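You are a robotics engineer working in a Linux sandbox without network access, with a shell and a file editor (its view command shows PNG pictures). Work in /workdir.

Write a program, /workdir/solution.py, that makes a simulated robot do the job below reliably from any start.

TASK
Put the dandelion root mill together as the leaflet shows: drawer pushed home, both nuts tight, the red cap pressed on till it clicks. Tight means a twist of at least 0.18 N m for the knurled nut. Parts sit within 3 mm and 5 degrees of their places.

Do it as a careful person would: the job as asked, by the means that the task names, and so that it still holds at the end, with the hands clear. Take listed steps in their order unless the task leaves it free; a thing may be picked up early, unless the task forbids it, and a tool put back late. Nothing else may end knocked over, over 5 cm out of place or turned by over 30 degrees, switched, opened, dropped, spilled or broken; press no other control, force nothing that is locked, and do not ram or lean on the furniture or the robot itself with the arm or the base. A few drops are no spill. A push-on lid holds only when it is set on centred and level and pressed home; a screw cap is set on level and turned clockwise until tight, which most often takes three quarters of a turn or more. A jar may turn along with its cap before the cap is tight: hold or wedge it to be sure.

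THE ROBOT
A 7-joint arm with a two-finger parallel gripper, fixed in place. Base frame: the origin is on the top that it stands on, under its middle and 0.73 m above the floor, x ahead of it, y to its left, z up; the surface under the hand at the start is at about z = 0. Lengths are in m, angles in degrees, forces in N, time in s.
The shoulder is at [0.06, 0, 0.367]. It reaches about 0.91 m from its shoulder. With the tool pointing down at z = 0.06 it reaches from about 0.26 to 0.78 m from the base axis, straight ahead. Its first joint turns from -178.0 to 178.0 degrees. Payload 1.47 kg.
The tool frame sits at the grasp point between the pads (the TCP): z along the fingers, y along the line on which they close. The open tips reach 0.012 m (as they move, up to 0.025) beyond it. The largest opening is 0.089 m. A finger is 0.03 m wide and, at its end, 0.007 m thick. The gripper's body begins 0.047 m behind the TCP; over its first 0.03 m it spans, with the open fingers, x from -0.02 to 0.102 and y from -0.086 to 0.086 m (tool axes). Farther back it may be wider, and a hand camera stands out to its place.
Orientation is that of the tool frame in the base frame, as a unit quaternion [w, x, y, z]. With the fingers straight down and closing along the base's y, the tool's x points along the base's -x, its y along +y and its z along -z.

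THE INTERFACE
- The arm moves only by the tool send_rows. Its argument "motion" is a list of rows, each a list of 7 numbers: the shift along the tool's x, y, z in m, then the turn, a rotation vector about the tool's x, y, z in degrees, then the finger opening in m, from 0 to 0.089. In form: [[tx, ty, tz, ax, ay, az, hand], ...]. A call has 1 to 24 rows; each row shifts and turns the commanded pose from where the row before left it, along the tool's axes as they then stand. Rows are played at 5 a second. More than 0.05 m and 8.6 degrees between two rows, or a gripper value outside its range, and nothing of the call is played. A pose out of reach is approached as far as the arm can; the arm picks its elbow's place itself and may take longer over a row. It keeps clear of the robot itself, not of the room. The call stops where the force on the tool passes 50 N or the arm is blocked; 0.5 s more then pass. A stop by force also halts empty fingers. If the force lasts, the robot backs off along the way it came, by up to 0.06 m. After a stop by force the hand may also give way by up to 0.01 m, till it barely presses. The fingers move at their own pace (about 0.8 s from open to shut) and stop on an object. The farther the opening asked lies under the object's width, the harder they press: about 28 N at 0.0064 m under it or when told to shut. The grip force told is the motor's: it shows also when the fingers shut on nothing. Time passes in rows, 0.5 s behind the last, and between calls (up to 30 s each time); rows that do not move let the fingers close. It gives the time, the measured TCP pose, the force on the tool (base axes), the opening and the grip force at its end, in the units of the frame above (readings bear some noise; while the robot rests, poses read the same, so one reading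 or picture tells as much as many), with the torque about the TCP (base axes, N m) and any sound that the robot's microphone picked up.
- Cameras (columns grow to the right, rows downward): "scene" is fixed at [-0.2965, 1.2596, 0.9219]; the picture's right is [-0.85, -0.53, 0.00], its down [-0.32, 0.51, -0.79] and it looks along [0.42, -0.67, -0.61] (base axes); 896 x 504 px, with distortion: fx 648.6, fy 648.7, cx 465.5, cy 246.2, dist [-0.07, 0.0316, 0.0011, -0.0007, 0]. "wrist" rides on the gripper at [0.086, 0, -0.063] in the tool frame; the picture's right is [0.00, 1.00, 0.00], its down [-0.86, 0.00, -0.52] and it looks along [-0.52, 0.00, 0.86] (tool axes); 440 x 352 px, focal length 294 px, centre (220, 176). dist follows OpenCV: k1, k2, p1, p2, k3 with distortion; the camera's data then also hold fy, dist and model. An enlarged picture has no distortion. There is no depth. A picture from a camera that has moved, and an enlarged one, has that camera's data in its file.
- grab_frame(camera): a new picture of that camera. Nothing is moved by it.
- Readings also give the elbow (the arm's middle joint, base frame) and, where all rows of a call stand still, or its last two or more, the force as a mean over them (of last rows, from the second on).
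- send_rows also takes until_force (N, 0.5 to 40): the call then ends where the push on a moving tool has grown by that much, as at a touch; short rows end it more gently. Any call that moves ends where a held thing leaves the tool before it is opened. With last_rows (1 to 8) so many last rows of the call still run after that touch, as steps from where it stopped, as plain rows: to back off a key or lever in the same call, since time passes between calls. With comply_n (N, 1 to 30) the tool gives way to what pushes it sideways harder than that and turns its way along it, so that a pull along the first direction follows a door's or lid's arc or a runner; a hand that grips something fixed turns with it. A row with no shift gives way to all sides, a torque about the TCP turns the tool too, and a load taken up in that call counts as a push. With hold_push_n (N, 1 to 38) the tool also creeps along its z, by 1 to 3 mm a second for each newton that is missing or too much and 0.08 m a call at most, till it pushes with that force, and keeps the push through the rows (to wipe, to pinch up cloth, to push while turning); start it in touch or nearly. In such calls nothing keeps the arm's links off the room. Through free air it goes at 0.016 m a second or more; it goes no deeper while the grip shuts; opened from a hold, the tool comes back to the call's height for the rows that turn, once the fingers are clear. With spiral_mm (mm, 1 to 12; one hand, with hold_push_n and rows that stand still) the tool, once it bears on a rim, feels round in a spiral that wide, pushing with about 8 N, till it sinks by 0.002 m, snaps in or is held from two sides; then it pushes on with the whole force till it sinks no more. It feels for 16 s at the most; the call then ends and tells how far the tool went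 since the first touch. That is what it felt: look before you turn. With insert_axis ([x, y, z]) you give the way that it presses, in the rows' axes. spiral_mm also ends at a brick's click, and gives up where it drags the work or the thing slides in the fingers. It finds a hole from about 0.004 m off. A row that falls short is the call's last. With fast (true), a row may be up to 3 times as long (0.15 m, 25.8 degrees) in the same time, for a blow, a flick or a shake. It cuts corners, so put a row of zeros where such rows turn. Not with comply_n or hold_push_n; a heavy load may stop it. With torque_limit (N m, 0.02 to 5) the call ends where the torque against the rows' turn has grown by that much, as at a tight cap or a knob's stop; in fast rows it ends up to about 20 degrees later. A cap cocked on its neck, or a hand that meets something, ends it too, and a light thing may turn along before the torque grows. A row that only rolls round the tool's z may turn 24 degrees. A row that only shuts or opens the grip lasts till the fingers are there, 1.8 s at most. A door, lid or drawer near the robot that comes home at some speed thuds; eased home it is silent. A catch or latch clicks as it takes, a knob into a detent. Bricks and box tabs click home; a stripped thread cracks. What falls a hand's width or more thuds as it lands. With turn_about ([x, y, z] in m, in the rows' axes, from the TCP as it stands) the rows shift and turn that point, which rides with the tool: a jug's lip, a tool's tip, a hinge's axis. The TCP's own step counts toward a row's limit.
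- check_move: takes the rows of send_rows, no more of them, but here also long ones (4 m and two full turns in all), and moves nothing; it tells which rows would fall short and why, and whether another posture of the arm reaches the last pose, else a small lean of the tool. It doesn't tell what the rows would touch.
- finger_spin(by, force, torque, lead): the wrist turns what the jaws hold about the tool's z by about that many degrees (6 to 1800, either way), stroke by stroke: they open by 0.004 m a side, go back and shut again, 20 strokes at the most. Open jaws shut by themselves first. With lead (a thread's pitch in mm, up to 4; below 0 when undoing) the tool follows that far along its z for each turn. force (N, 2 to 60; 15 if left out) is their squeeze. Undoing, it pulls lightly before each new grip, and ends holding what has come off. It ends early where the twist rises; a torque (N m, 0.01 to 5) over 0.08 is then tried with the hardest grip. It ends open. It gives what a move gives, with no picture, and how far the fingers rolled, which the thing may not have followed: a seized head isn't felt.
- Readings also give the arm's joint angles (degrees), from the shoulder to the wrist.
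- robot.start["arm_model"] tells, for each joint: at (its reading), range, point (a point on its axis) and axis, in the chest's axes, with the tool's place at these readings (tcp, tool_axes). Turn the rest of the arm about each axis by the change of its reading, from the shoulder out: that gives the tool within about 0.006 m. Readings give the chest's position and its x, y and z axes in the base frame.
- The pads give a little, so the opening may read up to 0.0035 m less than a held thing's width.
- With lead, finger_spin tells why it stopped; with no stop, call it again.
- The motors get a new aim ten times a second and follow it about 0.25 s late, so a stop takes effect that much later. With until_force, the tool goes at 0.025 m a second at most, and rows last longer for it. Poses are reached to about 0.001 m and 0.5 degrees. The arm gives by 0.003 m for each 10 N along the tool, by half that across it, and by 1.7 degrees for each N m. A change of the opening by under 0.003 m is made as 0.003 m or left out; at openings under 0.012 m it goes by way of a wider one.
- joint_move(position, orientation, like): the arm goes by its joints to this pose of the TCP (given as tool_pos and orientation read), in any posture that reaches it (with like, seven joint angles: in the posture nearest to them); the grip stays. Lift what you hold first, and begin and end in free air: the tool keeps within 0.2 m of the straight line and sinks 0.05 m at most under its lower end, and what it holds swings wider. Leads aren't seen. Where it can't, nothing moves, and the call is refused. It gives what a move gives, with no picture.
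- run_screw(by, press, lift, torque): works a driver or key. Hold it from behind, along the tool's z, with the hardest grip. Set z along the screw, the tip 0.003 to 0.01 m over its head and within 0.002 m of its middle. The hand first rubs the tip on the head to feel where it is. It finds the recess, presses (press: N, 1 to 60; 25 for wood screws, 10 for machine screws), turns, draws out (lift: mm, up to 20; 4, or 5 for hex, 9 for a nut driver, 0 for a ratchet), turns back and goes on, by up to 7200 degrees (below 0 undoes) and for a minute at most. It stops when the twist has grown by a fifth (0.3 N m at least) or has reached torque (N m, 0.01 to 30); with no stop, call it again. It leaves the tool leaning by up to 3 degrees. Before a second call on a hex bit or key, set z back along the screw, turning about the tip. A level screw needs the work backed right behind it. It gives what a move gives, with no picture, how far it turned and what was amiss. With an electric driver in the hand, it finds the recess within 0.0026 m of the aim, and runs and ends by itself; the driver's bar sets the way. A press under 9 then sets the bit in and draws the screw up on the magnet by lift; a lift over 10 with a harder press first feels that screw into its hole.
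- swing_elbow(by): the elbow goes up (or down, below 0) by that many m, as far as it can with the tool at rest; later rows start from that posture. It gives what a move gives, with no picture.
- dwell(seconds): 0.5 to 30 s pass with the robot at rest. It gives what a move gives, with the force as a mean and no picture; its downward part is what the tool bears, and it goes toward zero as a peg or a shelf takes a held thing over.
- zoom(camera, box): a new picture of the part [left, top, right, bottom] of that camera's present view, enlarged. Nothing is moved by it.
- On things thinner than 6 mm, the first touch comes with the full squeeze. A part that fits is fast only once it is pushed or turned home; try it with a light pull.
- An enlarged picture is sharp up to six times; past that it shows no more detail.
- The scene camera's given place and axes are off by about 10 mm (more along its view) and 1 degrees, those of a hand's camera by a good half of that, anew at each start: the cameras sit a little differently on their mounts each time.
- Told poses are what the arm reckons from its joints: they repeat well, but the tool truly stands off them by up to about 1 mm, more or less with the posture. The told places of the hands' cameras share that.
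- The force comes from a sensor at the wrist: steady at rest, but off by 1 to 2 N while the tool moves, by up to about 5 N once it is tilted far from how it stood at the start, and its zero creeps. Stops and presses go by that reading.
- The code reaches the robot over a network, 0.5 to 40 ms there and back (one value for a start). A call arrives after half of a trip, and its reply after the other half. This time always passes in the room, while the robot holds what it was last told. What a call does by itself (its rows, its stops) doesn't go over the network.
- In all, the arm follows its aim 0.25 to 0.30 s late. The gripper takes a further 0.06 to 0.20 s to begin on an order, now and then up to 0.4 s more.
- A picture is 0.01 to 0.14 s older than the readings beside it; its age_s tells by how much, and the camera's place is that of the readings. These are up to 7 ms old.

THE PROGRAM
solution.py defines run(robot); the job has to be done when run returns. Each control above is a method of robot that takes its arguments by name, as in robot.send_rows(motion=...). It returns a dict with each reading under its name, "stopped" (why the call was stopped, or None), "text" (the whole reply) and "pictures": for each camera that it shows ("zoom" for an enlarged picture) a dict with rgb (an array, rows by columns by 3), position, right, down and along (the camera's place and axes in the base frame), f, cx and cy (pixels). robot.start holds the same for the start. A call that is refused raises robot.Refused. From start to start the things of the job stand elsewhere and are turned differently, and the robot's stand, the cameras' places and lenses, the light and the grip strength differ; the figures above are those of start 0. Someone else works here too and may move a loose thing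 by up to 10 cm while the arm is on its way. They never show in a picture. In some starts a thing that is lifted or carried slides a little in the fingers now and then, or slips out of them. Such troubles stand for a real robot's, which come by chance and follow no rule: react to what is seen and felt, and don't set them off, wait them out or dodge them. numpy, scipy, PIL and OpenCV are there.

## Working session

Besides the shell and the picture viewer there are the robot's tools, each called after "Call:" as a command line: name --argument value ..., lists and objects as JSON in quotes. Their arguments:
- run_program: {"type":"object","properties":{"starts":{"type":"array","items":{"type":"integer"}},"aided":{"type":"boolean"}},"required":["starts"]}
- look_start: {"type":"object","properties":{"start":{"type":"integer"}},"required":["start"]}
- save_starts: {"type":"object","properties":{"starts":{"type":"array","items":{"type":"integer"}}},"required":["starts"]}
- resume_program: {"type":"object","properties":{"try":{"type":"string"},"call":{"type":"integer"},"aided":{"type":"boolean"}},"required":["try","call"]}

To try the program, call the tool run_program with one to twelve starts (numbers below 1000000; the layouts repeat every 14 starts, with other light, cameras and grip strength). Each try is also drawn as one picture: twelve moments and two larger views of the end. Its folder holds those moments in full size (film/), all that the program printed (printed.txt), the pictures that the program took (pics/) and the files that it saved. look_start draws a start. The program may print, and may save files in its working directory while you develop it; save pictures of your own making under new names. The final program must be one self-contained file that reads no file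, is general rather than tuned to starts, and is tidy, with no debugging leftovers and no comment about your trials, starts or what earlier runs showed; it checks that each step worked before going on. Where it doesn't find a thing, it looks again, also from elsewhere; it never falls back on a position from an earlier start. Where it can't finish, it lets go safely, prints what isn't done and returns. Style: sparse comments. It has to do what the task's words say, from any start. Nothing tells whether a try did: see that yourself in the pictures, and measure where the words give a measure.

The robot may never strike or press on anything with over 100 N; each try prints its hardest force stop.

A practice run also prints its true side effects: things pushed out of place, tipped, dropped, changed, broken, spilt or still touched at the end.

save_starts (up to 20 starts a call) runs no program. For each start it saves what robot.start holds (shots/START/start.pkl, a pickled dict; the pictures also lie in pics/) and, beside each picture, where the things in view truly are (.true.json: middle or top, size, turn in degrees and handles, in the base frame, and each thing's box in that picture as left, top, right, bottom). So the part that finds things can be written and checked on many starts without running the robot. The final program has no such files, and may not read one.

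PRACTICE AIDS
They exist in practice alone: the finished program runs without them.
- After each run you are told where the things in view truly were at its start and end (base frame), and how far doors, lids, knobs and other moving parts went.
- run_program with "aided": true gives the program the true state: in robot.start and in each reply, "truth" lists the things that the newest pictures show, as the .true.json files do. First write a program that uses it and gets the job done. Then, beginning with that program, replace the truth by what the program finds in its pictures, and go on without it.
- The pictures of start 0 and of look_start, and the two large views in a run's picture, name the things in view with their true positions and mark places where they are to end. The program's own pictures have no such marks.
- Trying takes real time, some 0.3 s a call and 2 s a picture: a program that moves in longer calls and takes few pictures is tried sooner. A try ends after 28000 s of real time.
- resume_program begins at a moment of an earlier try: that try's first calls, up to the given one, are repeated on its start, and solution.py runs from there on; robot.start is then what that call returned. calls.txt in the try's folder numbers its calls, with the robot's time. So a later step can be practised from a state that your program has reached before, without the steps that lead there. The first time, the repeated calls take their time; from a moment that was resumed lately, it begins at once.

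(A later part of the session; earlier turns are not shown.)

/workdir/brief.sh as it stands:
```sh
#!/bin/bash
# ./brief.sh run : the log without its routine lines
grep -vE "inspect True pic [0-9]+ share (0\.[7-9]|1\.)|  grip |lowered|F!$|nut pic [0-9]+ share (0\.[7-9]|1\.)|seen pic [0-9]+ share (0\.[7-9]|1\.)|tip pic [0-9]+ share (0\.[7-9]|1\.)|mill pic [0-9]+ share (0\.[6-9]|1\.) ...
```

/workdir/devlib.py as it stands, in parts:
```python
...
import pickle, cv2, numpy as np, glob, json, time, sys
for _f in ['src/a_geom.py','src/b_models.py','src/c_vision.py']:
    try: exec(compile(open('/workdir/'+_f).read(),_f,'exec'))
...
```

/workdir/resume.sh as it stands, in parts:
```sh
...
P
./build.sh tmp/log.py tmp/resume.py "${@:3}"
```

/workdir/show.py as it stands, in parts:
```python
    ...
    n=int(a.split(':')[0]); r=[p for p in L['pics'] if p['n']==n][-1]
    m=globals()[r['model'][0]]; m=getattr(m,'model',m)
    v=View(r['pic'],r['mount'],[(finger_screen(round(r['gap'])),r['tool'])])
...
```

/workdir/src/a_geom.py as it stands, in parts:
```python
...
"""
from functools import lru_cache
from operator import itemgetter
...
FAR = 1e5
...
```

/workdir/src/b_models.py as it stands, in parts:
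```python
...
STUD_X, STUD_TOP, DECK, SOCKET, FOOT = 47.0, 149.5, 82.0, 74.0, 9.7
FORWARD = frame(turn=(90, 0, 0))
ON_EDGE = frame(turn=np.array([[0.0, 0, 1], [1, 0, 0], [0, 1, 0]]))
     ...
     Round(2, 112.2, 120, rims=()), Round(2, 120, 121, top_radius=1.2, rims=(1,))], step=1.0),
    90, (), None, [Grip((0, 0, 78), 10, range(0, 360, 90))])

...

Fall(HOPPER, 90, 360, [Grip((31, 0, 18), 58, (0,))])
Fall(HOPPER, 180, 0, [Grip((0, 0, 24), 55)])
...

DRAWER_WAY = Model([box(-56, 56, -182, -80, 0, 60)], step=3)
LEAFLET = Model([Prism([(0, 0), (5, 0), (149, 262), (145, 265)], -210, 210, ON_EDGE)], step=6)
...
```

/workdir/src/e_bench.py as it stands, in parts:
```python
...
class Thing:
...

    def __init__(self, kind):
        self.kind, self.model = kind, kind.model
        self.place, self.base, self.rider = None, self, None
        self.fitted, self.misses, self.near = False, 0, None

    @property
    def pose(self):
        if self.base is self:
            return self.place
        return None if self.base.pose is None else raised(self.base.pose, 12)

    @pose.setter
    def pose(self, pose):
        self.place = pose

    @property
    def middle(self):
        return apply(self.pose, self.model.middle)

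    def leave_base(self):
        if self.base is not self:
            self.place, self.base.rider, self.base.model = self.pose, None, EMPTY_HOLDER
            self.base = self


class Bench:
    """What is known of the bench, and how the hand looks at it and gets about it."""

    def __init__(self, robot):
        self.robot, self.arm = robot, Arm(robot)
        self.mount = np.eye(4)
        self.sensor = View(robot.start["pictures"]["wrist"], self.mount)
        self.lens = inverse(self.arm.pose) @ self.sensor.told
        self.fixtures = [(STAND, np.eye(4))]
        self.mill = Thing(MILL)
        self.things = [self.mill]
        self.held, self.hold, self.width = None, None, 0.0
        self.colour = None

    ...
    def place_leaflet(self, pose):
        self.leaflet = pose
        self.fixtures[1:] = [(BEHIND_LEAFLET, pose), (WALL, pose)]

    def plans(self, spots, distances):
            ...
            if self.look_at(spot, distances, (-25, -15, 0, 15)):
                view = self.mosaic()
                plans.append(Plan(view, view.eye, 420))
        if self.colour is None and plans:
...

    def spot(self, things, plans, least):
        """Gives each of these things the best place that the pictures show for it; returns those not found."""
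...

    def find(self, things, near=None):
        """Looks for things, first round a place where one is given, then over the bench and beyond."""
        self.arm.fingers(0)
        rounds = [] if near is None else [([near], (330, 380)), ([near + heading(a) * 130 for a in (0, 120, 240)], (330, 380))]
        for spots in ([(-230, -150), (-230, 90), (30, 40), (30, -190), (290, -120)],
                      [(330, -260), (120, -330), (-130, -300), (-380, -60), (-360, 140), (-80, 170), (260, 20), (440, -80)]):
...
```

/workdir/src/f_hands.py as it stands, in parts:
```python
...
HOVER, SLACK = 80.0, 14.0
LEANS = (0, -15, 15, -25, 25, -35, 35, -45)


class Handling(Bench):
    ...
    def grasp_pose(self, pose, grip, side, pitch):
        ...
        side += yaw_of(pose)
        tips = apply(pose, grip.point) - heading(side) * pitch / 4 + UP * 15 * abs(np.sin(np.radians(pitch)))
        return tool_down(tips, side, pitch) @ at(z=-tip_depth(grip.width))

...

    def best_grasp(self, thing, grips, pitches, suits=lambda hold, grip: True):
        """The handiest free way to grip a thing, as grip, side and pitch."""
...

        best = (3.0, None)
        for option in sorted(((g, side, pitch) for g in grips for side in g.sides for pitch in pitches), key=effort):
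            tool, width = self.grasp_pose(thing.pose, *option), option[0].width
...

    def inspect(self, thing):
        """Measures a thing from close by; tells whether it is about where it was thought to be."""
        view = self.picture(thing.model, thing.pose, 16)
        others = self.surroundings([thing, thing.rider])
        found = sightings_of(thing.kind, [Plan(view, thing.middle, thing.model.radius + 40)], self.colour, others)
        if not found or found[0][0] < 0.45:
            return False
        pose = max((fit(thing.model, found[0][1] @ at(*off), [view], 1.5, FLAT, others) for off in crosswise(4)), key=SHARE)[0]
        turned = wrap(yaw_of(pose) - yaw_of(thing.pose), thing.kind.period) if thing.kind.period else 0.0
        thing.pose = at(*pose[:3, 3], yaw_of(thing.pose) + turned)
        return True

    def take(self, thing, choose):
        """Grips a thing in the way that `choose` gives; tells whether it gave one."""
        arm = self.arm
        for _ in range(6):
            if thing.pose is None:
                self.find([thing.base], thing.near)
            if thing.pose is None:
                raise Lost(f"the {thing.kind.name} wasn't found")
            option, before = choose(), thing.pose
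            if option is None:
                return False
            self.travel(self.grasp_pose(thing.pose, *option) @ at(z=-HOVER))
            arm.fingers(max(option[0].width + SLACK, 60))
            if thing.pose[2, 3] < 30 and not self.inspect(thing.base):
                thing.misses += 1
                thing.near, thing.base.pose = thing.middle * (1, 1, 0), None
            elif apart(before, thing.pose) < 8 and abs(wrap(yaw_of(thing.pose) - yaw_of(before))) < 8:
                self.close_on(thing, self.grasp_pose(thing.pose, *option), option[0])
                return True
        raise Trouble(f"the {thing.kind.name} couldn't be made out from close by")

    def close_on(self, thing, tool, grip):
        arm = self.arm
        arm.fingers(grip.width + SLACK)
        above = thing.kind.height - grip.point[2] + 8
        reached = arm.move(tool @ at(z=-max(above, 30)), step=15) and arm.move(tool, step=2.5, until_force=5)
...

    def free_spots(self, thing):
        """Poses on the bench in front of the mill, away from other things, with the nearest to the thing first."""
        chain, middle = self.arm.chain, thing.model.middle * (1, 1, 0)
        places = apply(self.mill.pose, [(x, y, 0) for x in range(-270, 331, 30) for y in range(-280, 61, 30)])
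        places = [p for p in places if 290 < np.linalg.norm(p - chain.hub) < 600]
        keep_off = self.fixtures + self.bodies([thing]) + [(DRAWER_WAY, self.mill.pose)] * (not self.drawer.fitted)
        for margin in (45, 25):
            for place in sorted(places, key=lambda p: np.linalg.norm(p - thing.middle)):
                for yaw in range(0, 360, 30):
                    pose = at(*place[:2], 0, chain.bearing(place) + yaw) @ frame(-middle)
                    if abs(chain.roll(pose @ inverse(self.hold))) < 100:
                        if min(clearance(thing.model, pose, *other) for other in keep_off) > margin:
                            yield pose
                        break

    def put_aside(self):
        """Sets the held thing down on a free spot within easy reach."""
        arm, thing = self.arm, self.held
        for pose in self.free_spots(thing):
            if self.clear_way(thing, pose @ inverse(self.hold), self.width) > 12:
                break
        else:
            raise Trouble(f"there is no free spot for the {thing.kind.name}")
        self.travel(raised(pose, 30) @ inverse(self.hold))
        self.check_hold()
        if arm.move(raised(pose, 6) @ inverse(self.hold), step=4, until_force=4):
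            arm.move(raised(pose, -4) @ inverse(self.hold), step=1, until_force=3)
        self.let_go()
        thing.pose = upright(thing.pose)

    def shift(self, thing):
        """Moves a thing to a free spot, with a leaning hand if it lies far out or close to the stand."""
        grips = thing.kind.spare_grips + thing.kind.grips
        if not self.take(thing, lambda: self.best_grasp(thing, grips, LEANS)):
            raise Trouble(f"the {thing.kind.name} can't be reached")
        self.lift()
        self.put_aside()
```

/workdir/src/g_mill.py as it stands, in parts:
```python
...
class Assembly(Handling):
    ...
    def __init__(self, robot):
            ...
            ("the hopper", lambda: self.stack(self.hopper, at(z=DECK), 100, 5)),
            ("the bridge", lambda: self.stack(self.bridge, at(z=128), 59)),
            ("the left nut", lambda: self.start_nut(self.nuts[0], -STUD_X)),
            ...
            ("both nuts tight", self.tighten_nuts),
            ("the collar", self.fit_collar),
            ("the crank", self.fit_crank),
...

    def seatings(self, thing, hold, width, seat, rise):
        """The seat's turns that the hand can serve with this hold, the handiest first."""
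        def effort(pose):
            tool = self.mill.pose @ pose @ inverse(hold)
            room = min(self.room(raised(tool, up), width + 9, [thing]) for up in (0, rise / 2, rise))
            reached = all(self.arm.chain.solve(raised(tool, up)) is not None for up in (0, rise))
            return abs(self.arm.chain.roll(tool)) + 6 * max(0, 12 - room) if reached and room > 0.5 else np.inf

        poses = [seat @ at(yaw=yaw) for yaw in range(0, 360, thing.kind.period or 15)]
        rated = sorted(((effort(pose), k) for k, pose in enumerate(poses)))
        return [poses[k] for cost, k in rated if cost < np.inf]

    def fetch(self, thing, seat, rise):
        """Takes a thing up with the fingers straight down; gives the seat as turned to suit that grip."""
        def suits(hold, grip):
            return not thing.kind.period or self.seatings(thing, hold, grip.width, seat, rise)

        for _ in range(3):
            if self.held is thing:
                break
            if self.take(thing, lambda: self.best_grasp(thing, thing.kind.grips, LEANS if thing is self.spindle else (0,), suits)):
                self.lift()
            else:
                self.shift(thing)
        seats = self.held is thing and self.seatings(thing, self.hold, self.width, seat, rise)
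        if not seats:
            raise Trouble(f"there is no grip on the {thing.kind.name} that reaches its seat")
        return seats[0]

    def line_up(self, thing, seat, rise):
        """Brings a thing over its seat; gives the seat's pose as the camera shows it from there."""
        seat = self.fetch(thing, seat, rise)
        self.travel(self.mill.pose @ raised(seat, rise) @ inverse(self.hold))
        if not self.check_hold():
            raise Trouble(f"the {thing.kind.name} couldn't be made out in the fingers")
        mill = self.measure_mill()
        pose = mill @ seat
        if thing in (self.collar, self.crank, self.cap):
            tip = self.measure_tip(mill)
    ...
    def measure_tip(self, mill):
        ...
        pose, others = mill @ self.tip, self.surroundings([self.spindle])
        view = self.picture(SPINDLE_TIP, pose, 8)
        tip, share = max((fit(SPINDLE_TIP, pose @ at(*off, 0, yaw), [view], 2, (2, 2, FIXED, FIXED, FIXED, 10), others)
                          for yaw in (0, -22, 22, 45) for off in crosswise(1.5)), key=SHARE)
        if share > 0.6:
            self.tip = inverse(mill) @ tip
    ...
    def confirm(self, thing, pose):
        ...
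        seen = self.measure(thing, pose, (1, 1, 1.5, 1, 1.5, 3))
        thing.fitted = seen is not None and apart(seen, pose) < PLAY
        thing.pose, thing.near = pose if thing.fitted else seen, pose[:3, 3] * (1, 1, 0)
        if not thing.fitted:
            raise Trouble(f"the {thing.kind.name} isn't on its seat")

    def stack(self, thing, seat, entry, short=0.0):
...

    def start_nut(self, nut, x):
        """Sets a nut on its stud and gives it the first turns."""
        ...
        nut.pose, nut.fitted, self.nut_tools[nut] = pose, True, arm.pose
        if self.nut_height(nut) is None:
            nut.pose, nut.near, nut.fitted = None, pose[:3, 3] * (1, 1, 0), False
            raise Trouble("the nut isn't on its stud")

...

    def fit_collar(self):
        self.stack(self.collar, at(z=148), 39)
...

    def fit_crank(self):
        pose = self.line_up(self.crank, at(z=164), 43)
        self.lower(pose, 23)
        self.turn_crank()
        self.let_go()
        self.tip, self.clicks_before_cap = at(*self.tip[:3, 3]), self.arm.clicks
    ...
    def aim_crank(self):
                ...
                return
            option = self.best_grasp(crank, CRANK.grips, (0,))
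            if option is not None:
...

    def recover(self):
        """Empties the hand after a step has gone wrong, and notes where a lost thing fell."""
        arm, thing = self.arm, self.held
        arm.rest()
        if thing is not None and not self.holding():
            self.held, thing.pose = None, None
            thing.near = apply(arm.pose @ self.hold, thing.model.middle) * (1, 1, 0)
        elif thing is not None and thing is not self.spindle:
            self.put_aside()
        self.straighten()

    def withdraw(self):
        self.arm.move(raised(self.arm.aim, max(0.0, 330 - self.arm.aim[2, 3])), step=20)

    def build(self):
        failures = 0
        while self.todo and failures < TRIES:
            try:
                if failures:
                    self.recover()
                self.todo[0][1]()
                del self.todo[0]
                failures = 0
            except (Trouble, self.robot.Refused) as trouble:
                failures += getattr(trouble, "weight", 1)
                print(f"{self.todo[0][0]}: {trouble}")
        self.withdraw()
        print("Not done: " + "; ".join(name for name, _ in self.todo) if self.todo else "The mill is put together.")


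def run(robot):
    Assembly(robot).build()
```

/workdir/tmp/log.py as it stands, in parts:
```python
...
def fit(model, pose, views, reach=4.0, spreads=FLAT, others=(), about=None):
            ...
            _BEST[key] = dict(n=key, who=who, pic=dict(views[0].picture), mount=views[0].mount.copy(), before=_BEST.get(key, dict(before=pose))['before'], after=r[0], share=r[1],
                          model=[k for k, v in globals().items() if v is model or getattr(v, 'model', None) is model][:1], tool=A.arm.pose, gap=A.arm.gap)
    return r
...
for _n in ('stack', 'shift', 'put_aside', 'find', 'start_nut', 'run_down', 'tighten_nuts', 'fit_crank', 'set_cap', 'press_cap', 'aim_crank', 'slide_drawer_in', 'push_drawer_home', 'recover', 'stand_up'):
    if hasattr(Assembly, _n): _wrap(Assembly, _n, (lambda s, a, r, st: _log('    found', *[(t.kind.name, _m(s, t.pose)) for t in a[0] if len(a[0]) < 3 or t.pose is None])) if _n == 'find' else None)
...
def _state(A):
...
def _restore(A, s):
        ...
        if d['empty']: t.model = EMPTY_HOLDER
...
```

View /workdir/tmp/m.png

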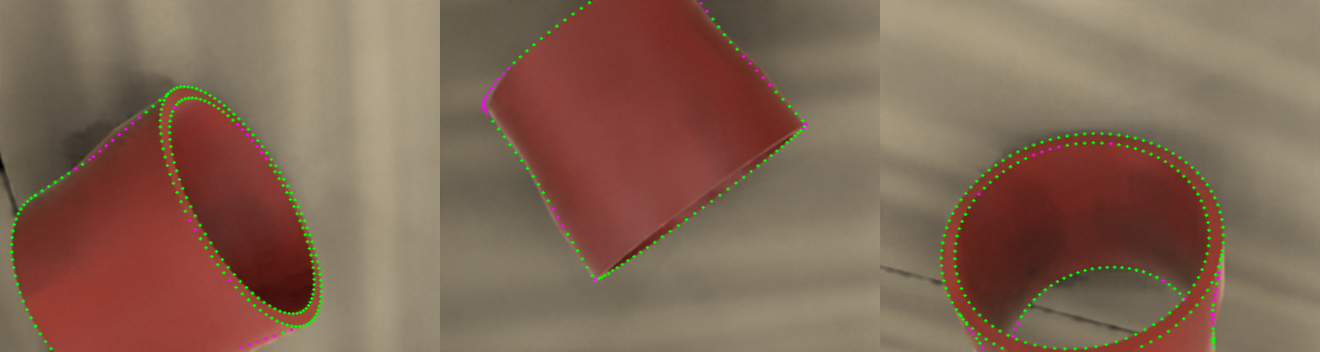

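```bash
cd /workdir && cat > tmp/l6.py <<'E'
from devlib import *
A=pickle.load(open('runs/018_start7/lying.pkl','rb'))
def V(D,s): return View(s['pic'],D['mount'],[(finger_screen(round(s['gap'])),s['tool'])])
vs=[V(A,s) for s in A['shots'][1:4]]
def mk(a,b): return Model([Round(27.2,0,a,rims=(0,)),Round(27.2,a,b,top_radius=29.85,rims=()),Round(29.85,b,46,rims=(1,))],[bore(24.35,0,a,rims=(0,)),bore(24.35,a,b,top_radius=26.93,rims=()),bore(26.93,b,46,rims=(1,))])
p0=at(527.5,120,0,-61)@frame((0,0,30),(0,83.3,0))@at(z=-23)
for a,b in ((20,45),(8,24),(12,28),(16,30),(14,24),(18,26),(10,32),(18,34)):
    m=mk(a,b); print(a,b,[round(fit(m,p0,[v],2,(3,3,1,1,1,1))[1],2) for v in vs])
E
./py tmp/l6.py
python3 - <<'E'
def sub(f,a,b):
    s=open(f).read(); assert s.count(a)==1,(f,a,s.count(a)); open(f,'w').write(s.replace(a,b))
def between(f,a,b,new):
    s=open(f).read(); i=s.index(a); j=s.index(b,i) if b else len(s); open(f,'w').write(s[:i]+new+s[j:])
b='src/b_models.py'; e='src/e_bench.py'; h='src/f_hands.py'; g='src/g_mill.py'
sub(b,'Fall(HOPPER, 90, 360, [Grip((31, 0, 18), 58, (0,))])','Fall(HOPPER, 83.4, 360, [Grip((31, 0, 18), 59.5, (0,))])\nFall(HOPPER, 90, 360, [Grip((31, 0, 18), 59.5, (0,))])')
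sub(b,"90, (), None, [Grip((0, 0, 78), 10, range(0, 360, 90))])","90, (), None, [Grip((0, 0, 78), 10, range(0, 360, 90), pitches=LEANS)])")
sub(b,"FORWARD = frame(turn=(90, 0, 0))","LEANS = (0, -15, 15, -25, 25, -35, 35, -45)\nFORWARD = frame(turn=(90, 0, 0))")
sub(h,"LEANS = (0, -15, 15, -25, 25, -35, 35, -45)\n","")

# ---- bench
between(e,'''    def __init__(self, kind):''','''class Bench:''','''    def __init__(self, kind):
        self.kind, self.place, self.base, self.rider = kind, None, self, None
        self.fitted, self.misses, self.near = False, 0, None

    @property
    def model(self):
        return EMPTY_HOLDER if self.kind is HOLDER and self.rider is None else self.kind.model

    @property
    def pose(self):
        if self.base is self:
            return self.place
        return None if self.base.pose is None else raised(self.base.pose, 12)

    @pose.setter
    def pose(self, pose):
        self.place = pose

    @property
    def middle(self):
        return apply(self.pose, self.model.middle)

    @property
    def kinds(self):
        """The ways it may stand or lie: any, once it has been lost."""
        part = self.kind.part
        return [self.kind] if self.near is None else [kind for kind in (part, *part.falls) if kind.paint]

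    def lose(self, near):
        self.pose, self.near, self.fitted = None, near * (1, 1, 0), False

    def leave_base(self):
        if self.base is not self:
            self.place, self.base.rider = self.pose, None
            self.base = self


''')
sub(e,'''                view = self.mosaic()
''','''                self.arm.fingers(0)
                view = self.mosaic()
''')
sub(e,'''        self.arm.fingers(0)
        rounds = ''','''        rounds = ''')
between(e,'''    def spot(self, things''','''    def find(self''','''    def identify(self, thing, plans, others):
        """The best match for a thing in these plans: its merit, pose and kind."""
        found = [(*best, kind) for kind in thing.kinds for best in sightings_of(kind, plans, self.colour, others)[:1]]
        return max(found, key=itemgetter(0), default=(0.0, None, thing.kind))

    def spot(self, things, plans, least):
        """Gives each of these things the best place that the pictures show for it; returns those not found."""
        for thing in things:
            thing.pose = None
        for thing in things:
            merit, pose, kind = self.identify(thing, plans, self.fixtures + self.bodies())
            if merit > least:
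                thing.pose, thing.kind = pose, kind
        return [thing for thing in things if thing.pose is None]

''')

# ---- hands
sub(h,"- heading(side) * pitch / 4 +","+ heading(side) * (grip.offset - pitch / 4) +")
sub(h,"def best_grasp(self, thing, grips, pitches, suits=lambda hold, grip: True):","def best_grasp(self, thing, grips, pitches=None, suits=lambda hold, grip: True):")
sub(h,"for side in g.sides for pitch in pitches), key=effort):","for side in g.sides for pitch in pitches or g.pitches), key=effort):")
between(h,'''    def inspect(self, thing):''','''    def close_on(self''','''    def inspect(self, thing):
        """Measures a thing from close by; tells whether it is about where it was thought to be."""
        view = self.picture(thing.model, thing.pose, 16)
        others = self.surroundings([thing, thing.rider])
        merit, pose, kind = self.identify(thing, [Plan(view, thing.middle, thing.model.radius + 40)], others)
        if merit < 0.45:
            return False
        pose = max((fit(kind.model, pose @ at(*off), [view], 1.5, FLAT, others) for off in crosswise(4)), key=SHARE)[0]
        if kind is thing.kind:
            middle = kind.model.middle * (kind.period == 180)
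            turned = wrap(yaw_of(pose) - yaw_of(thing.pose), kind.period) if kind.period else 0.0
            pose = at(*apply(pose, middle), yaw_of(thing.pose) + turned) @ frame(-middle)
        thing.pose, thing.kind = pose, kind
        return True

    def locate(self, thing):
        if thing.pose is None:
            self.find([thing.base], thing.base.near)
        if thing.pose is None:
            raise Lost(f"the {thing.kind.name} wasn't found")

    def take(self, thing, option):
        """Grips a thing and lifts it, unless a close look shows it otherwise than thought; tells whether it did."""
        kind, before = thing.kind, thing.pose
        self.travel(self.grasp_pose(before, *option) @ at(z=-HOVER))
        self.arm.fingers(max(option[0].width + SLACK, 60))
        if before[2, 3] < 30 and not self.inspect(thing.base):
            thing.misses += 1
            thing.base.lose(thing.middle)
            return False
        if thing.kind is not kind or apart(before, thing.pose) > 8 or abs(wrap(yaw_of(thing.pose) - yaw_of(before))) > 8:
            return False
        self.close_on(thing, self.grasp_pose(thing.pose, *option), option[0])
        self.lift()
        return True

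''')
between(h,'''    def free_spots(self''',None,'''    def free_spots(self, thing):
        """Poses on the bench in front of the mill, away from other things, with the nearest to the thing first."""
        chain, middle, kind = self.arm.chain, thing.model.middle * (1, 1, 0), thing.kind
        places = apply(self.mill.pose, [(x, y, 0) for x in range(-270, 331, 30) for y in range(-280, 61, 30)])
        places = [p for p in places if 290 < np.linalg.norm(p - chain.hub) < 600]
        keep_off = self.fixtures + self.bodies([thing]) + [(DRAWER_WAY, self.mill.pose)] * (not self.drawer.fitted)
        next_sides = [grip.sides[0] for grip in (*kind.rightings, *kind.grips)] if kind is not kind.part and kind.period else []
        for margin in (45, 25):
            for place in sorted(places, key=lambda p: np.linalg.norm(p - thing.middle)):
                for yaw in range(0, 360, 30):
                    pose = at(*place[:2], 0, chain.bearing(place) + yaw) @ frame(-middle)
                    if abs(chain.roll(pose @ inverse(self.hold))) < 110 and all(abs(wrap(yaw + side)) < 100 for side in next_sides):
                        if min(clearance(thing.model, pose, *other) for other in keep_off) > margin:
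                            yield pose
                        break

    def set_down(self, tool):
        """Lowers the held thing from just above a pose till it touches, and lets go unless that came too soon."""
        arm = self.arm
        if arm.move(raised(tool, 6), step=4, until_force=4):
            arm.move(raised(tool, -4), step=1, until_force=3)
        if arm.pose[2, 3] - tool[2, 3] > 12:
            self.fixtures.append((UNKNOWN, at(*apply(arm.pose @ self.hold, self.held.model.middle)[:2])))
            raise Trouble(f"something lies where the {self.held.kind.name} was to go")
        self.let_go()

    def put_aside(self):
        """Sets the held thing down on a free spot within easy reach."""
        thing = self.held
        for pose in self.free_spots(thing):
            if self.clear_way(thing, pose @ inverse(self.hold), self.width) > 12:
                self.travel(raised(pose, 30) @ inverse(self.hold))
                self.check_hold()
                self.set_down(pose @ inverse(self.hold))
                thing.pose = upright(thing.pose)
                return
        raise Trouble(f"there is no free spot for the {thing.kind.name}")

    def stand_up(self, grip):
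        """Turns the held, fallen thing past its tipping point and lets it settle on a free spot."""
        thing, chain = self.held, self.arm.chain
        turned = tool_down((0, 0, 0), 0) @ frame(turn=grip.turn)
        body, tips = apply(turned @ self.hold, thing.model.cloud), apply(turned, hand(round(self.width + 9)).cloud)
        turned = shifted(turned, -body.mean(0) * (1, 1, 0) - UP * min(body[:, 2].min(), tips[:, 2].min() - 1.5))
        for pose in self.free_spots(thing):
            place = apply(pose, thing.model.middle) * (1, 1, 0)
            for side in (0, -20, 20, -40, 40):
                tool = at(*place, chain.bearing(place) + side) @ turned
                if self.clear_way(thing, tool, self.width) > 20 and chain.solve(raised(tool, 70)) is not None:
                    self.travel(raised(tool, 25))
                    self.set_down(tool)
                    return thing.lose(place)
        raise Trouble(f"there is no room to stand the {thing.kind.name} up")

    def shift(self, thing, hemmed_in=False):
        """Moves a thing to a free spot, with a leaning hand if need be; where that has no room, its neighbour goes first."""
        for _ in range(5):
            self.locate(thing)
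            option = self.best_grasp(thing, thing.kind.spare_grips or thing.kind.grips, LEANS) if thing.base is thing else None
            if option is not None and self.take(thing, option):
                return self.put_aside()
            if option is None:
                movable = [t for t in self.loose if t is not thing and t.pose is not None and t.kind.grips and not t.fitted]
                gaps = [clearance(thing.model, thing.pose, t.model, t.pose) for t in movable]
                if hemmed_in or min(gaps, default=FAR) > 50:
                    break
                return self.shift(movable[int(np.argmin(gaps))], True)
        raise Trouble(f"the {thing.kind.name} can't be reached")
''')
sub(h,"thing.kind.spare_grips or thing.kind.grips, LEANS","thing.kind.spare_grips + thing.kind.grips, LEANS")
sub(b,"DRAWER_WAY = Model(","UNKNOWN = Model([Round(50, 0, 50)], step=4)\nDRAWER_WAY = Model(")

# ---- job
between(g,'''    def seatings(self''','''    def line_up(self''','''    def seatings(self, thing, hold, width, seat, rise):
        """The turns of a seat, given in the base frame, that the hand can serve with this hold; the handiest come first."""
        def effort(pose):
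            tool = pose @ inverse(hold)
            room = min(self.room(raised(tool, up), width + 9, [thing]) for up in (0, rise / 2, rise))
            reached = all(self.arm.chain.solve(raised(tool, up)) is not None for up in (0, rise))
            return abs(self.arm.chain.roll(tool)) + 6 * max(0, 12 - room) if reached and room > 0.5 else np.inf

        rolled = thing is self.spindle and thing.near is not None
        poses = [seat @ at(yaw=yaw) for yaw in range(0, 360, 15 if rolled else thing.kind.part.period or 15)]
        rated = sorted(((effort(pose), k) for k, pose in enumerate(poses)))
        return [poses[k] for cost, k in rated if cost < np.inf]

    def fetch(self, thing, seat, rise):
        """Takes a thing up, after standing it up or moving it if need be; gives the seat as turned to suit the grip."""
        def suits(hold, grip):
            return not thing.kind.period or self.seatings(thing, hold @ thing.kind.rest, grip.width, self.mill.pose @ seat, rise)

        for _ in range(12):
            if self.held is thing:
                break
            self.locate(thing)
            kind = thing.kind
            option = self.best_grasp(thing, kind.grips, suits=suits) or self.best_grasp(thing, kind.rightings)
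            if option is None:
                self.shift(thing)
            elif self.take(thing, option) and kind.rightings:
                self.stand_up(option[0])
        if self.held is not thing:
            raise Trouble(f"the {thing.kind.name} couldn't be taken up")
        rest = thing.kind.rest
        self.hold, thing.pose, thing.kind = self.hold @ rest, thing.pose @ rest, thing.kind.part
        seats = self.seatings(thing, self.hold, self.width, self.mill.pose @ seat, rise)
        if not seats:
            raise Trouble(f"the {thing.kind.name} can't reach its seat in this grip")
        return inverse(self.mill.pose) @ seats[0]

''')
sub(g,'''        view = self.picture(SPINDLE_TIP, pose, 8)
        tip, share''','''        view = self.picture(SPINDLE_TIP, pose, 8)
        if Trace(view, SPINDLE_TIP, pose, others).share < 0.7:
            return pose
        tip, share''')
sub(g,'''        thing.fitted = seen is not None and apart(seen, pose) < PLAY
        thing.pose, thing.near = pose if thing.fitted else seen, pose[:3, 3] * (1, 1, 0)
        if not thing.fitted:
            raise Trouble(f"the {thing.kind.name} isn't on its seat")
''','''        if seen is None or apart(seen, pose) > PLAY:
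            thing.lose(pose[:3, 3])
            thing.pose = seen
            raise Trouble(f"the {thing.kind.name} isn't on its seat")
        thing.pose, thing.fitted = pose, True
''')
sub(g,'''("the bridge", lambda: self.stack(self.bridge, at(z=128), 59)),''','''("the bridge", self.fit_bridge),''')
sub(g,'''("the collar", self.fit_collar),''','''("the collar", lambda: self.stack(self.collar, at(z=148), 39)),''')
sub(g,'''    def start_nut(self, nut, x):''','''    def fit_bridge(self):
        """Draws the bridge against its studs, away from the crank's side: the crank's weight leans the spindle the other way."""
        pose = self.line_up(self.bridge, at(z=128), 79)
        self.lower(pose, 59)
        self.arm.move(shifted(self.arm.aim, -3 * self.mill.pose[:3, 0]), step=0.4, until_force=5)
        self.let_go()
        self.confirm(self.bridge, shifted(pose, -0.7 * self.mill.pose[:3, 0]))

    def start_nut(self, nut, x):''')
sub(g,'''        if self.nut_height(nut) is None:
            nut.pose, nut.near, nut.fitted = None, pose[:3, 3] * (1, 1, 0), False
''','''        if self.nut_height(nut) is None and self.measure(nut, raised(pose, 4), (0.3, 0.3, 5, FIXED, FIXED, FIXED)) is None:
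            nut.lose(pose[:3, 3])
''')
between(g,'''    def fit_collar(self):''','''        pose = self.line_up(self.crank''','''    def fit_crank(self):
        if self.held is None:
            self.look_at(apply(self.mill.pose @ self.tip, (0, 0, 105)), (170, 220), (0, -15))
            self.measure_tip(self.measure_mill())
''')
sub(g,"option = self.best_grasp(crank, CRANK.grips, (0,))","option = self.best_grasp(crank, CRANK.grips)")
between(g,'''    def recover(self):''','''def run(robot):''','''    def recover(self):
        """Empties the hand after a step has gone wrong, and notes where a lost thing fell."""
        arm, thing = self.arm, self.held
        arm.rest()
        if thing is not None and not self.holding():
            self.held = None
            thing.lose(apply(arm.pose @ self.hold, thing.model.middle))
        elif thing is not None and thing.kind is not SPINDLE:
            self.put_aside()
        self.straighten()

    def put_spindle_back(self):
        if self.held is self.spindle:
            for pose in self.seatings(self.spindle, self.hold, self.width, raised(self.holder.pose, 12), 30)[:1]:
                self.travel(raised(pose, 30) @ inverse(self.hold))
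                self.check_hold()
                self.lower(pose, 8)
                self.let_go()

    def withdraw(self):
        self.arm.move(raised(self.arm.aim, max(0.0, 330 - self.arm.aim[2, 3])), step=20)

    def build(self):
        failures = 0
        while self.todo and failures < TRIES:
            try:
                if failures:
                    self.recover()
                self.todo[0][1]()
                del self.todo[0]
                failures = 0
            except Exception as trouble:
                failures += getattr(trouble, "weight", 1)
                print(f"{self.todo[0][0]}: {trouble}")
        for step in (self.recover, self.put_spindle_back) * bool(self.todo) + (self.withdraw,):
            with suppress(Trouble, self.robot.Refused):
                step()
        print("Not done: " + "; ".join(name for name, _ in self.todo) if self.todo else "The mill is put together.")


''')
sub('src/a_geom.py',"from functools import lru_cache","from contextlib import suppress\nfrom functools import lru_cache")
sub(e,"self.fixtures[1:] = [(BEHIND_LEAFLET, pose), (WALL, pose)]","self.fixtures[1:3] = [(BEHIND_LEAFLET, pose), (WALL, pose)]")
sub(e,'''        self.things = [self.mill]
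''','''        self.things, self.loose = [self.mill], []
''')
# logger
l='tmp/log.py'
sub(l,"near=t.near, empty=t.model is EMPTY_HOLDER)","near=t.near, fall=([t.kind.part] + t.kind.part.falls).index(t.kind))")
sub(l,"        if d['empty']: t.model = EMPTY_HOLDER","        t.kind = ([t.kind.part] + t.kind.part.falls)[d.get('fall', 0)]")
sub(l,"*[(t.kind.name, _m(s, t.pose)) for t in a[0]","*[(t.kind.name, round(lean_of(t.kind.rest)), _m(s, t.pose)) for t in a[0]")
sub(l,"_log('    inspect', r, _last(), _d(st['pose'], a[0].pose))","_log('    inspect', r, _last(), _d(st['pose'], a[0].pose), f'FALL {lean_of(a[0].kind.rest):.0f}' if a[0].kind is not a[0].kind.part else '')")
sub(l,"model=[k for k, v in globals().items() if v is model or getattr(v, 'model', None) is model][:1]","model=([k for k, v in globals().items() if v is model or getattr(v, 'model', None) is model] + [f'{k}.falls[{i}]' for k, v in globals().items() if isinstance(v, Kind) for i, f in enumerate(v.falls) if f.model is model])[:1]")
sub('show.py',"m=globals()[r['model'][0]]","m=eval(r['model'][0])")
sub('brief.sh',"inspect True pic [0-9]+ share (0\\.[7-9]|1\\.)|","inspect True pic [0-9]+ share (0\\.[7-9]|1\\.)[^F]*$|")
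E
./build.sh tmp/log.py
```

```text
20 45 [0.89, 0.89, 0.89]
8 24 [0.92, 0.87, 0.94]
12 28 [0.96, 0.95, 0.94]
16 30 [0.95, 0.94, 0.95]
14 24 [0.93, 0.91, 0.94]
18 26 [0.94, 0.92, 0.94]
10 32 [0.95, 0.94, 0.95]
18 34 [0.96, 0.91, 0.94]
1890 solution.py
```

```bash
cd /workdir && ls -la . src tmp | head -120 && wc -l src/*.py && cat build.sh resume.sh brief.sh
```

```text
.:
total 168
drwxr-xr-x  9 agent agent  4096 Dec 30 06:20 .
drwxr-xr-x 22 root  root   4096 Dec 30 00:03 ..
drwxr-xr-x  2 agent agent  4096 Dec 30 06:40 __pycache__
-rwxr-xr-x  1 agent agent   492 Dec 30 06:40 brief.sh
-rwxr-xr-x  1 agent agent   149 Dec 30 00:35 build.sh
-rw-r--r--  1 agent agent   150 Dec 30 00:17 dev.py
-rw-r--r--  1 agent agent  3761 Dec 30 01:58 devlib.py
-rw-r--r--  1 agent agent   841 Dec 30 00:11 mont.py
drwxr-xr-x  2 agent agent  4096 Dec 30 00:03 pics
-rwxr-xr-x  1 agent agent   116 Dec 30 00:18 py
-rwxr-xr-x  1 agent agent   458 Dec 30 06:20 resume.sh
drwxr-xr-x 45 agent agent  4096 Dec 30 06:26 runs
drwxr-xr-x 16 agent agent  4096 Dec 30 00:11 shots
-rw-r--r--  1 agent agent   805 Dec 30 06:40 show.py
-rw-r--r--  1 agent agent 97010 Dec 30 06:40 solution.py
drwxr-xr-x  2 agent agent  4096 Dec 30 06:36 src
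drwxr-xr-x  3 agent agent  4096 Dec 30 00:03 start0
drwxr-xr-x  4 agent agent  4096 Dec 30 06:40 tmp

src:
total 104
drwxr-xr-x 2 agent agent  4096 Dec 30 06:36 .
drwxr-xr-x 9 agent agent  4096 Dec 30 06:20 ..
-rw-r--r-- 1 agent agent 10398 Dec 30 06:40 a_geom.py
-rw-r--r-- 1 agent agent 11729 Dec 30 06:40 b_models.py
-rw-r--r-- 1 agent agent 15308 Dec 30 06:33 c_vision.py
-rw-r--r-- 1 agent agent  7257 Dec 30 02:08 d_arm.py
-rw-r--r-- 1 agent agent 12381 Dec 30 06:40 e_bench.py
-rw-r--r-- 1 agent agent 11452 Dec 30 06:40 f_hands.py
-rw-r--r-- 1 agent agent 19306 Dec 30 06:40 g_mill.py

tmp:
total 2108
drwxr-xr-x 4 agent agent   4096 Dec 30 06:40 .
drwxr-xr-x 9 agent agent   4096 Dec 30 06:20 ..
-rw-r--r-- 1 agent agent    621 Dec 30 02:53 c1.py
-rw-r--r-- 1 agent agent    746 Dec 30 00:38 c2.py
-rw-r--r-- 1 agent agent    415 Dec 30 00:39 c3.py
-rw-r--r-- 1 agent agent   2226 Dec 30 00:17 cal0.py
-rw-r--r-- 1 agent agent    860 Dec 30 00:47 col.py
-rw-r--r-- 1 agent agent    353 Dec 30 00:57 d2.py
-rw-r--r-- 1 agent agent    623 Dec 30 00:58 d3.py
-rw-r--r-- 1 agent agent    797 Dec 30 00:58 d4.py
-rw-r--r-- 1 agent agent   1251 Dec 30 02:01 d5.py
-rw-r--r-- 1 agent agent   1695 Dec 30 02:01 d6.py
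-rw-r--r-- 1 agent agent    488 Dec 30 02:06 d7.py
-rw-r--r-- 1 agent agent   1992 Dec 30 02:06 d8.py
-rw-r--r-- 1 agent agent    592 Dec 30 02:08 d9.py
-rw-r--r-- 1 agent agent   1226 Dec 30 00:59 det.py
-rw-r--r-- 1 agent agent   1171 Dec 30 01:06 feas.py
-rw-r--r-- 1 agent agent    741 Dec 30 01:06 feas2.py
-rw-r--r-- 1 agent agent   1006 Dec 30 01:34 h1.py
-rw-r--r-- 1 agent agent   1467 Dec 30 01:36 h2.py
-rw-r--r-- 1 agent agent    390 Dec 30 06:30 l1.py
-rw-r--r-- 1 agent agent   1367 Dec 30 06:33 l2.py
-rw-r--r-- 1 agent agent    998 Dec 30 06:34 l3.py
-rw-r--r-- 1 agent agent    996 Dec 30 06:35 l4.py
-rw-r--r-- 1 agent agent    523 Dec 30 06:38 l5.py
-rw-r--r-- 1 agent agent    641 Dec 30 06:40 l6.py
-rw-r--r-- 1 agent agent   9179 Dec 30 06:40 log.py
-rw-r--r-- 1 agent agent 414681 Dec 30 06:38 m.png
-rw-r--r-- 1 agent agent 538143 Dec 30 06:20 m1.png
-rw-r--r-- 1 agent agent   1265 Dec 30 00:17 m1.py
-rw-r--r-- 1 agent agent 975670 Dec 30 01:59 m2.png
-rw-r--r-- 1 agent agent   2468 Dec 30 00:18 m2.py
-rw-r--r-- 1 agent agent   1514 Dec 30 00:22 m3.py
-rw-r--r-- 1 agent agent   1981 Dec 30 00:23 m4.py
-rw-r--r-- 1 agent agent   2390 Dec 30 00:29 mills.pkl
-rw-r--r-- 1 agent agent    278 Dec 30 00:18 mount0.pkl
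-rw-r--r-- 1 agent agent   1023 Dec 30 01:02 o0.txt
-rw-r--r-- 1 agent agent   1019 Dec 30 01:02 o1.txt
-rw-r--r-- 1 agent agent    670 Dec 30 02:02 photo.py
-rw-r--r-- 1 agent agent   1398 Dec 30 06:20 photos.py
-rw-r--r-- 1 agent agent   5945 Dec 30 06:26 resume.py
-rw-r--r-- 1 agent agent    529 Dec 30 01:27 s1.py
-rw-r--r-- 1 agent agent   1471 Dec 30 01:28 s2.py
-rw-r--r-- 1 agent agent    956 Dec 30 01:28 s3.py
-rw-r--r-- 1 agent agent    735 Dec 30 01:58 s4.py
-rw-r--r-- 1 agent agent    154 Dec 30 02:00 s5.py
drwxr-xr-x 2 agent agent   4096 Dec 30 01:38 src_011
drwxr-xr-x 2 agent agent   4096 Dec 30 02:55 src_014
-rw-r--r-- 1 agent agent    443 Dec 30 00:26 t1.py
-rw-r--r-- 1 agent agent    288 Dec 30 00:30 t2.py
-rw-r--r-- 1 agent agent    619 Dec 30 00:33 t3.py
-rw-r--r-- 1 agent agent   3125 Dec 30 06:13 topple.py
-rw-r--r-- 1 agent agent    319 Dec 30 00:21 v.py
-rw-r--r-- 1 agent agent    988 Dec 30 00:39 x.py
  273 src/a_geom.py
  204 src/b_models.py
  306 src/c_vision.py
  148 src/d_arm.py
  247 src/e_bench.py
  209 src/f_hands.py
  377 src/g_mill.py
 1764 total
#!/bin/bash
# ./build.sh [extra files appended]
cd /workdir; cat src/*.py "$@" > solution.py; python3 -m py_compile solution.py && wc -l solution.py
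#!/bin/bash
# ./resume.sh run call : dev build that resumes from the state logged at that call
cd /workdir; python3 - "$@" <<'P'
import sys,glob,pickle,base64
L=pickle.load(open(glob.glob(f'runs/{sys.argv[1]}*')[0]+'/log.pkl','rb')); n=int(sys.argv[2]); s=L['states'][n]; s['n']=n
open('tmp/resume.py','w').write(f"import base64\n_RESUME = _pk.loads(base64.b64decode({base64.b64encode(pickle.dumps(s))!r}))\n")
P
./build.sh tmp/log.py tmp/resume.py "${@:3}"
#!/bin/bash
# ./brief.sh run : the log without its routine lines
grep -vE "inspect True pic [0-9]+ share (0\.[7-9]|1\.)[^F]*$|  grip |lowered|F!$|nut pic [0-9]+ share (0\.[7-9]|1\.)|seen pic [0-9]+ share (0\.[7-9]|1\.)|tip pic [0-9]+ share (0\.[7-9]|1\.)|mill pic [0-9]+ share (0\.[6-9]|1\.)|hold True pic [0-9]+ share (0\.[7-9]|1\.)[0-9]+ \[[^]]*\] turn \[-?0(\.[0-9])? -?0(\.[0-9])? -?0(\.[0-9])?\]|fingers rolled: [0-9.]+ \| strokes: [0-9]+$" /workdir/runs/$1*/log.txt | cut -c1-${2:-210}
```

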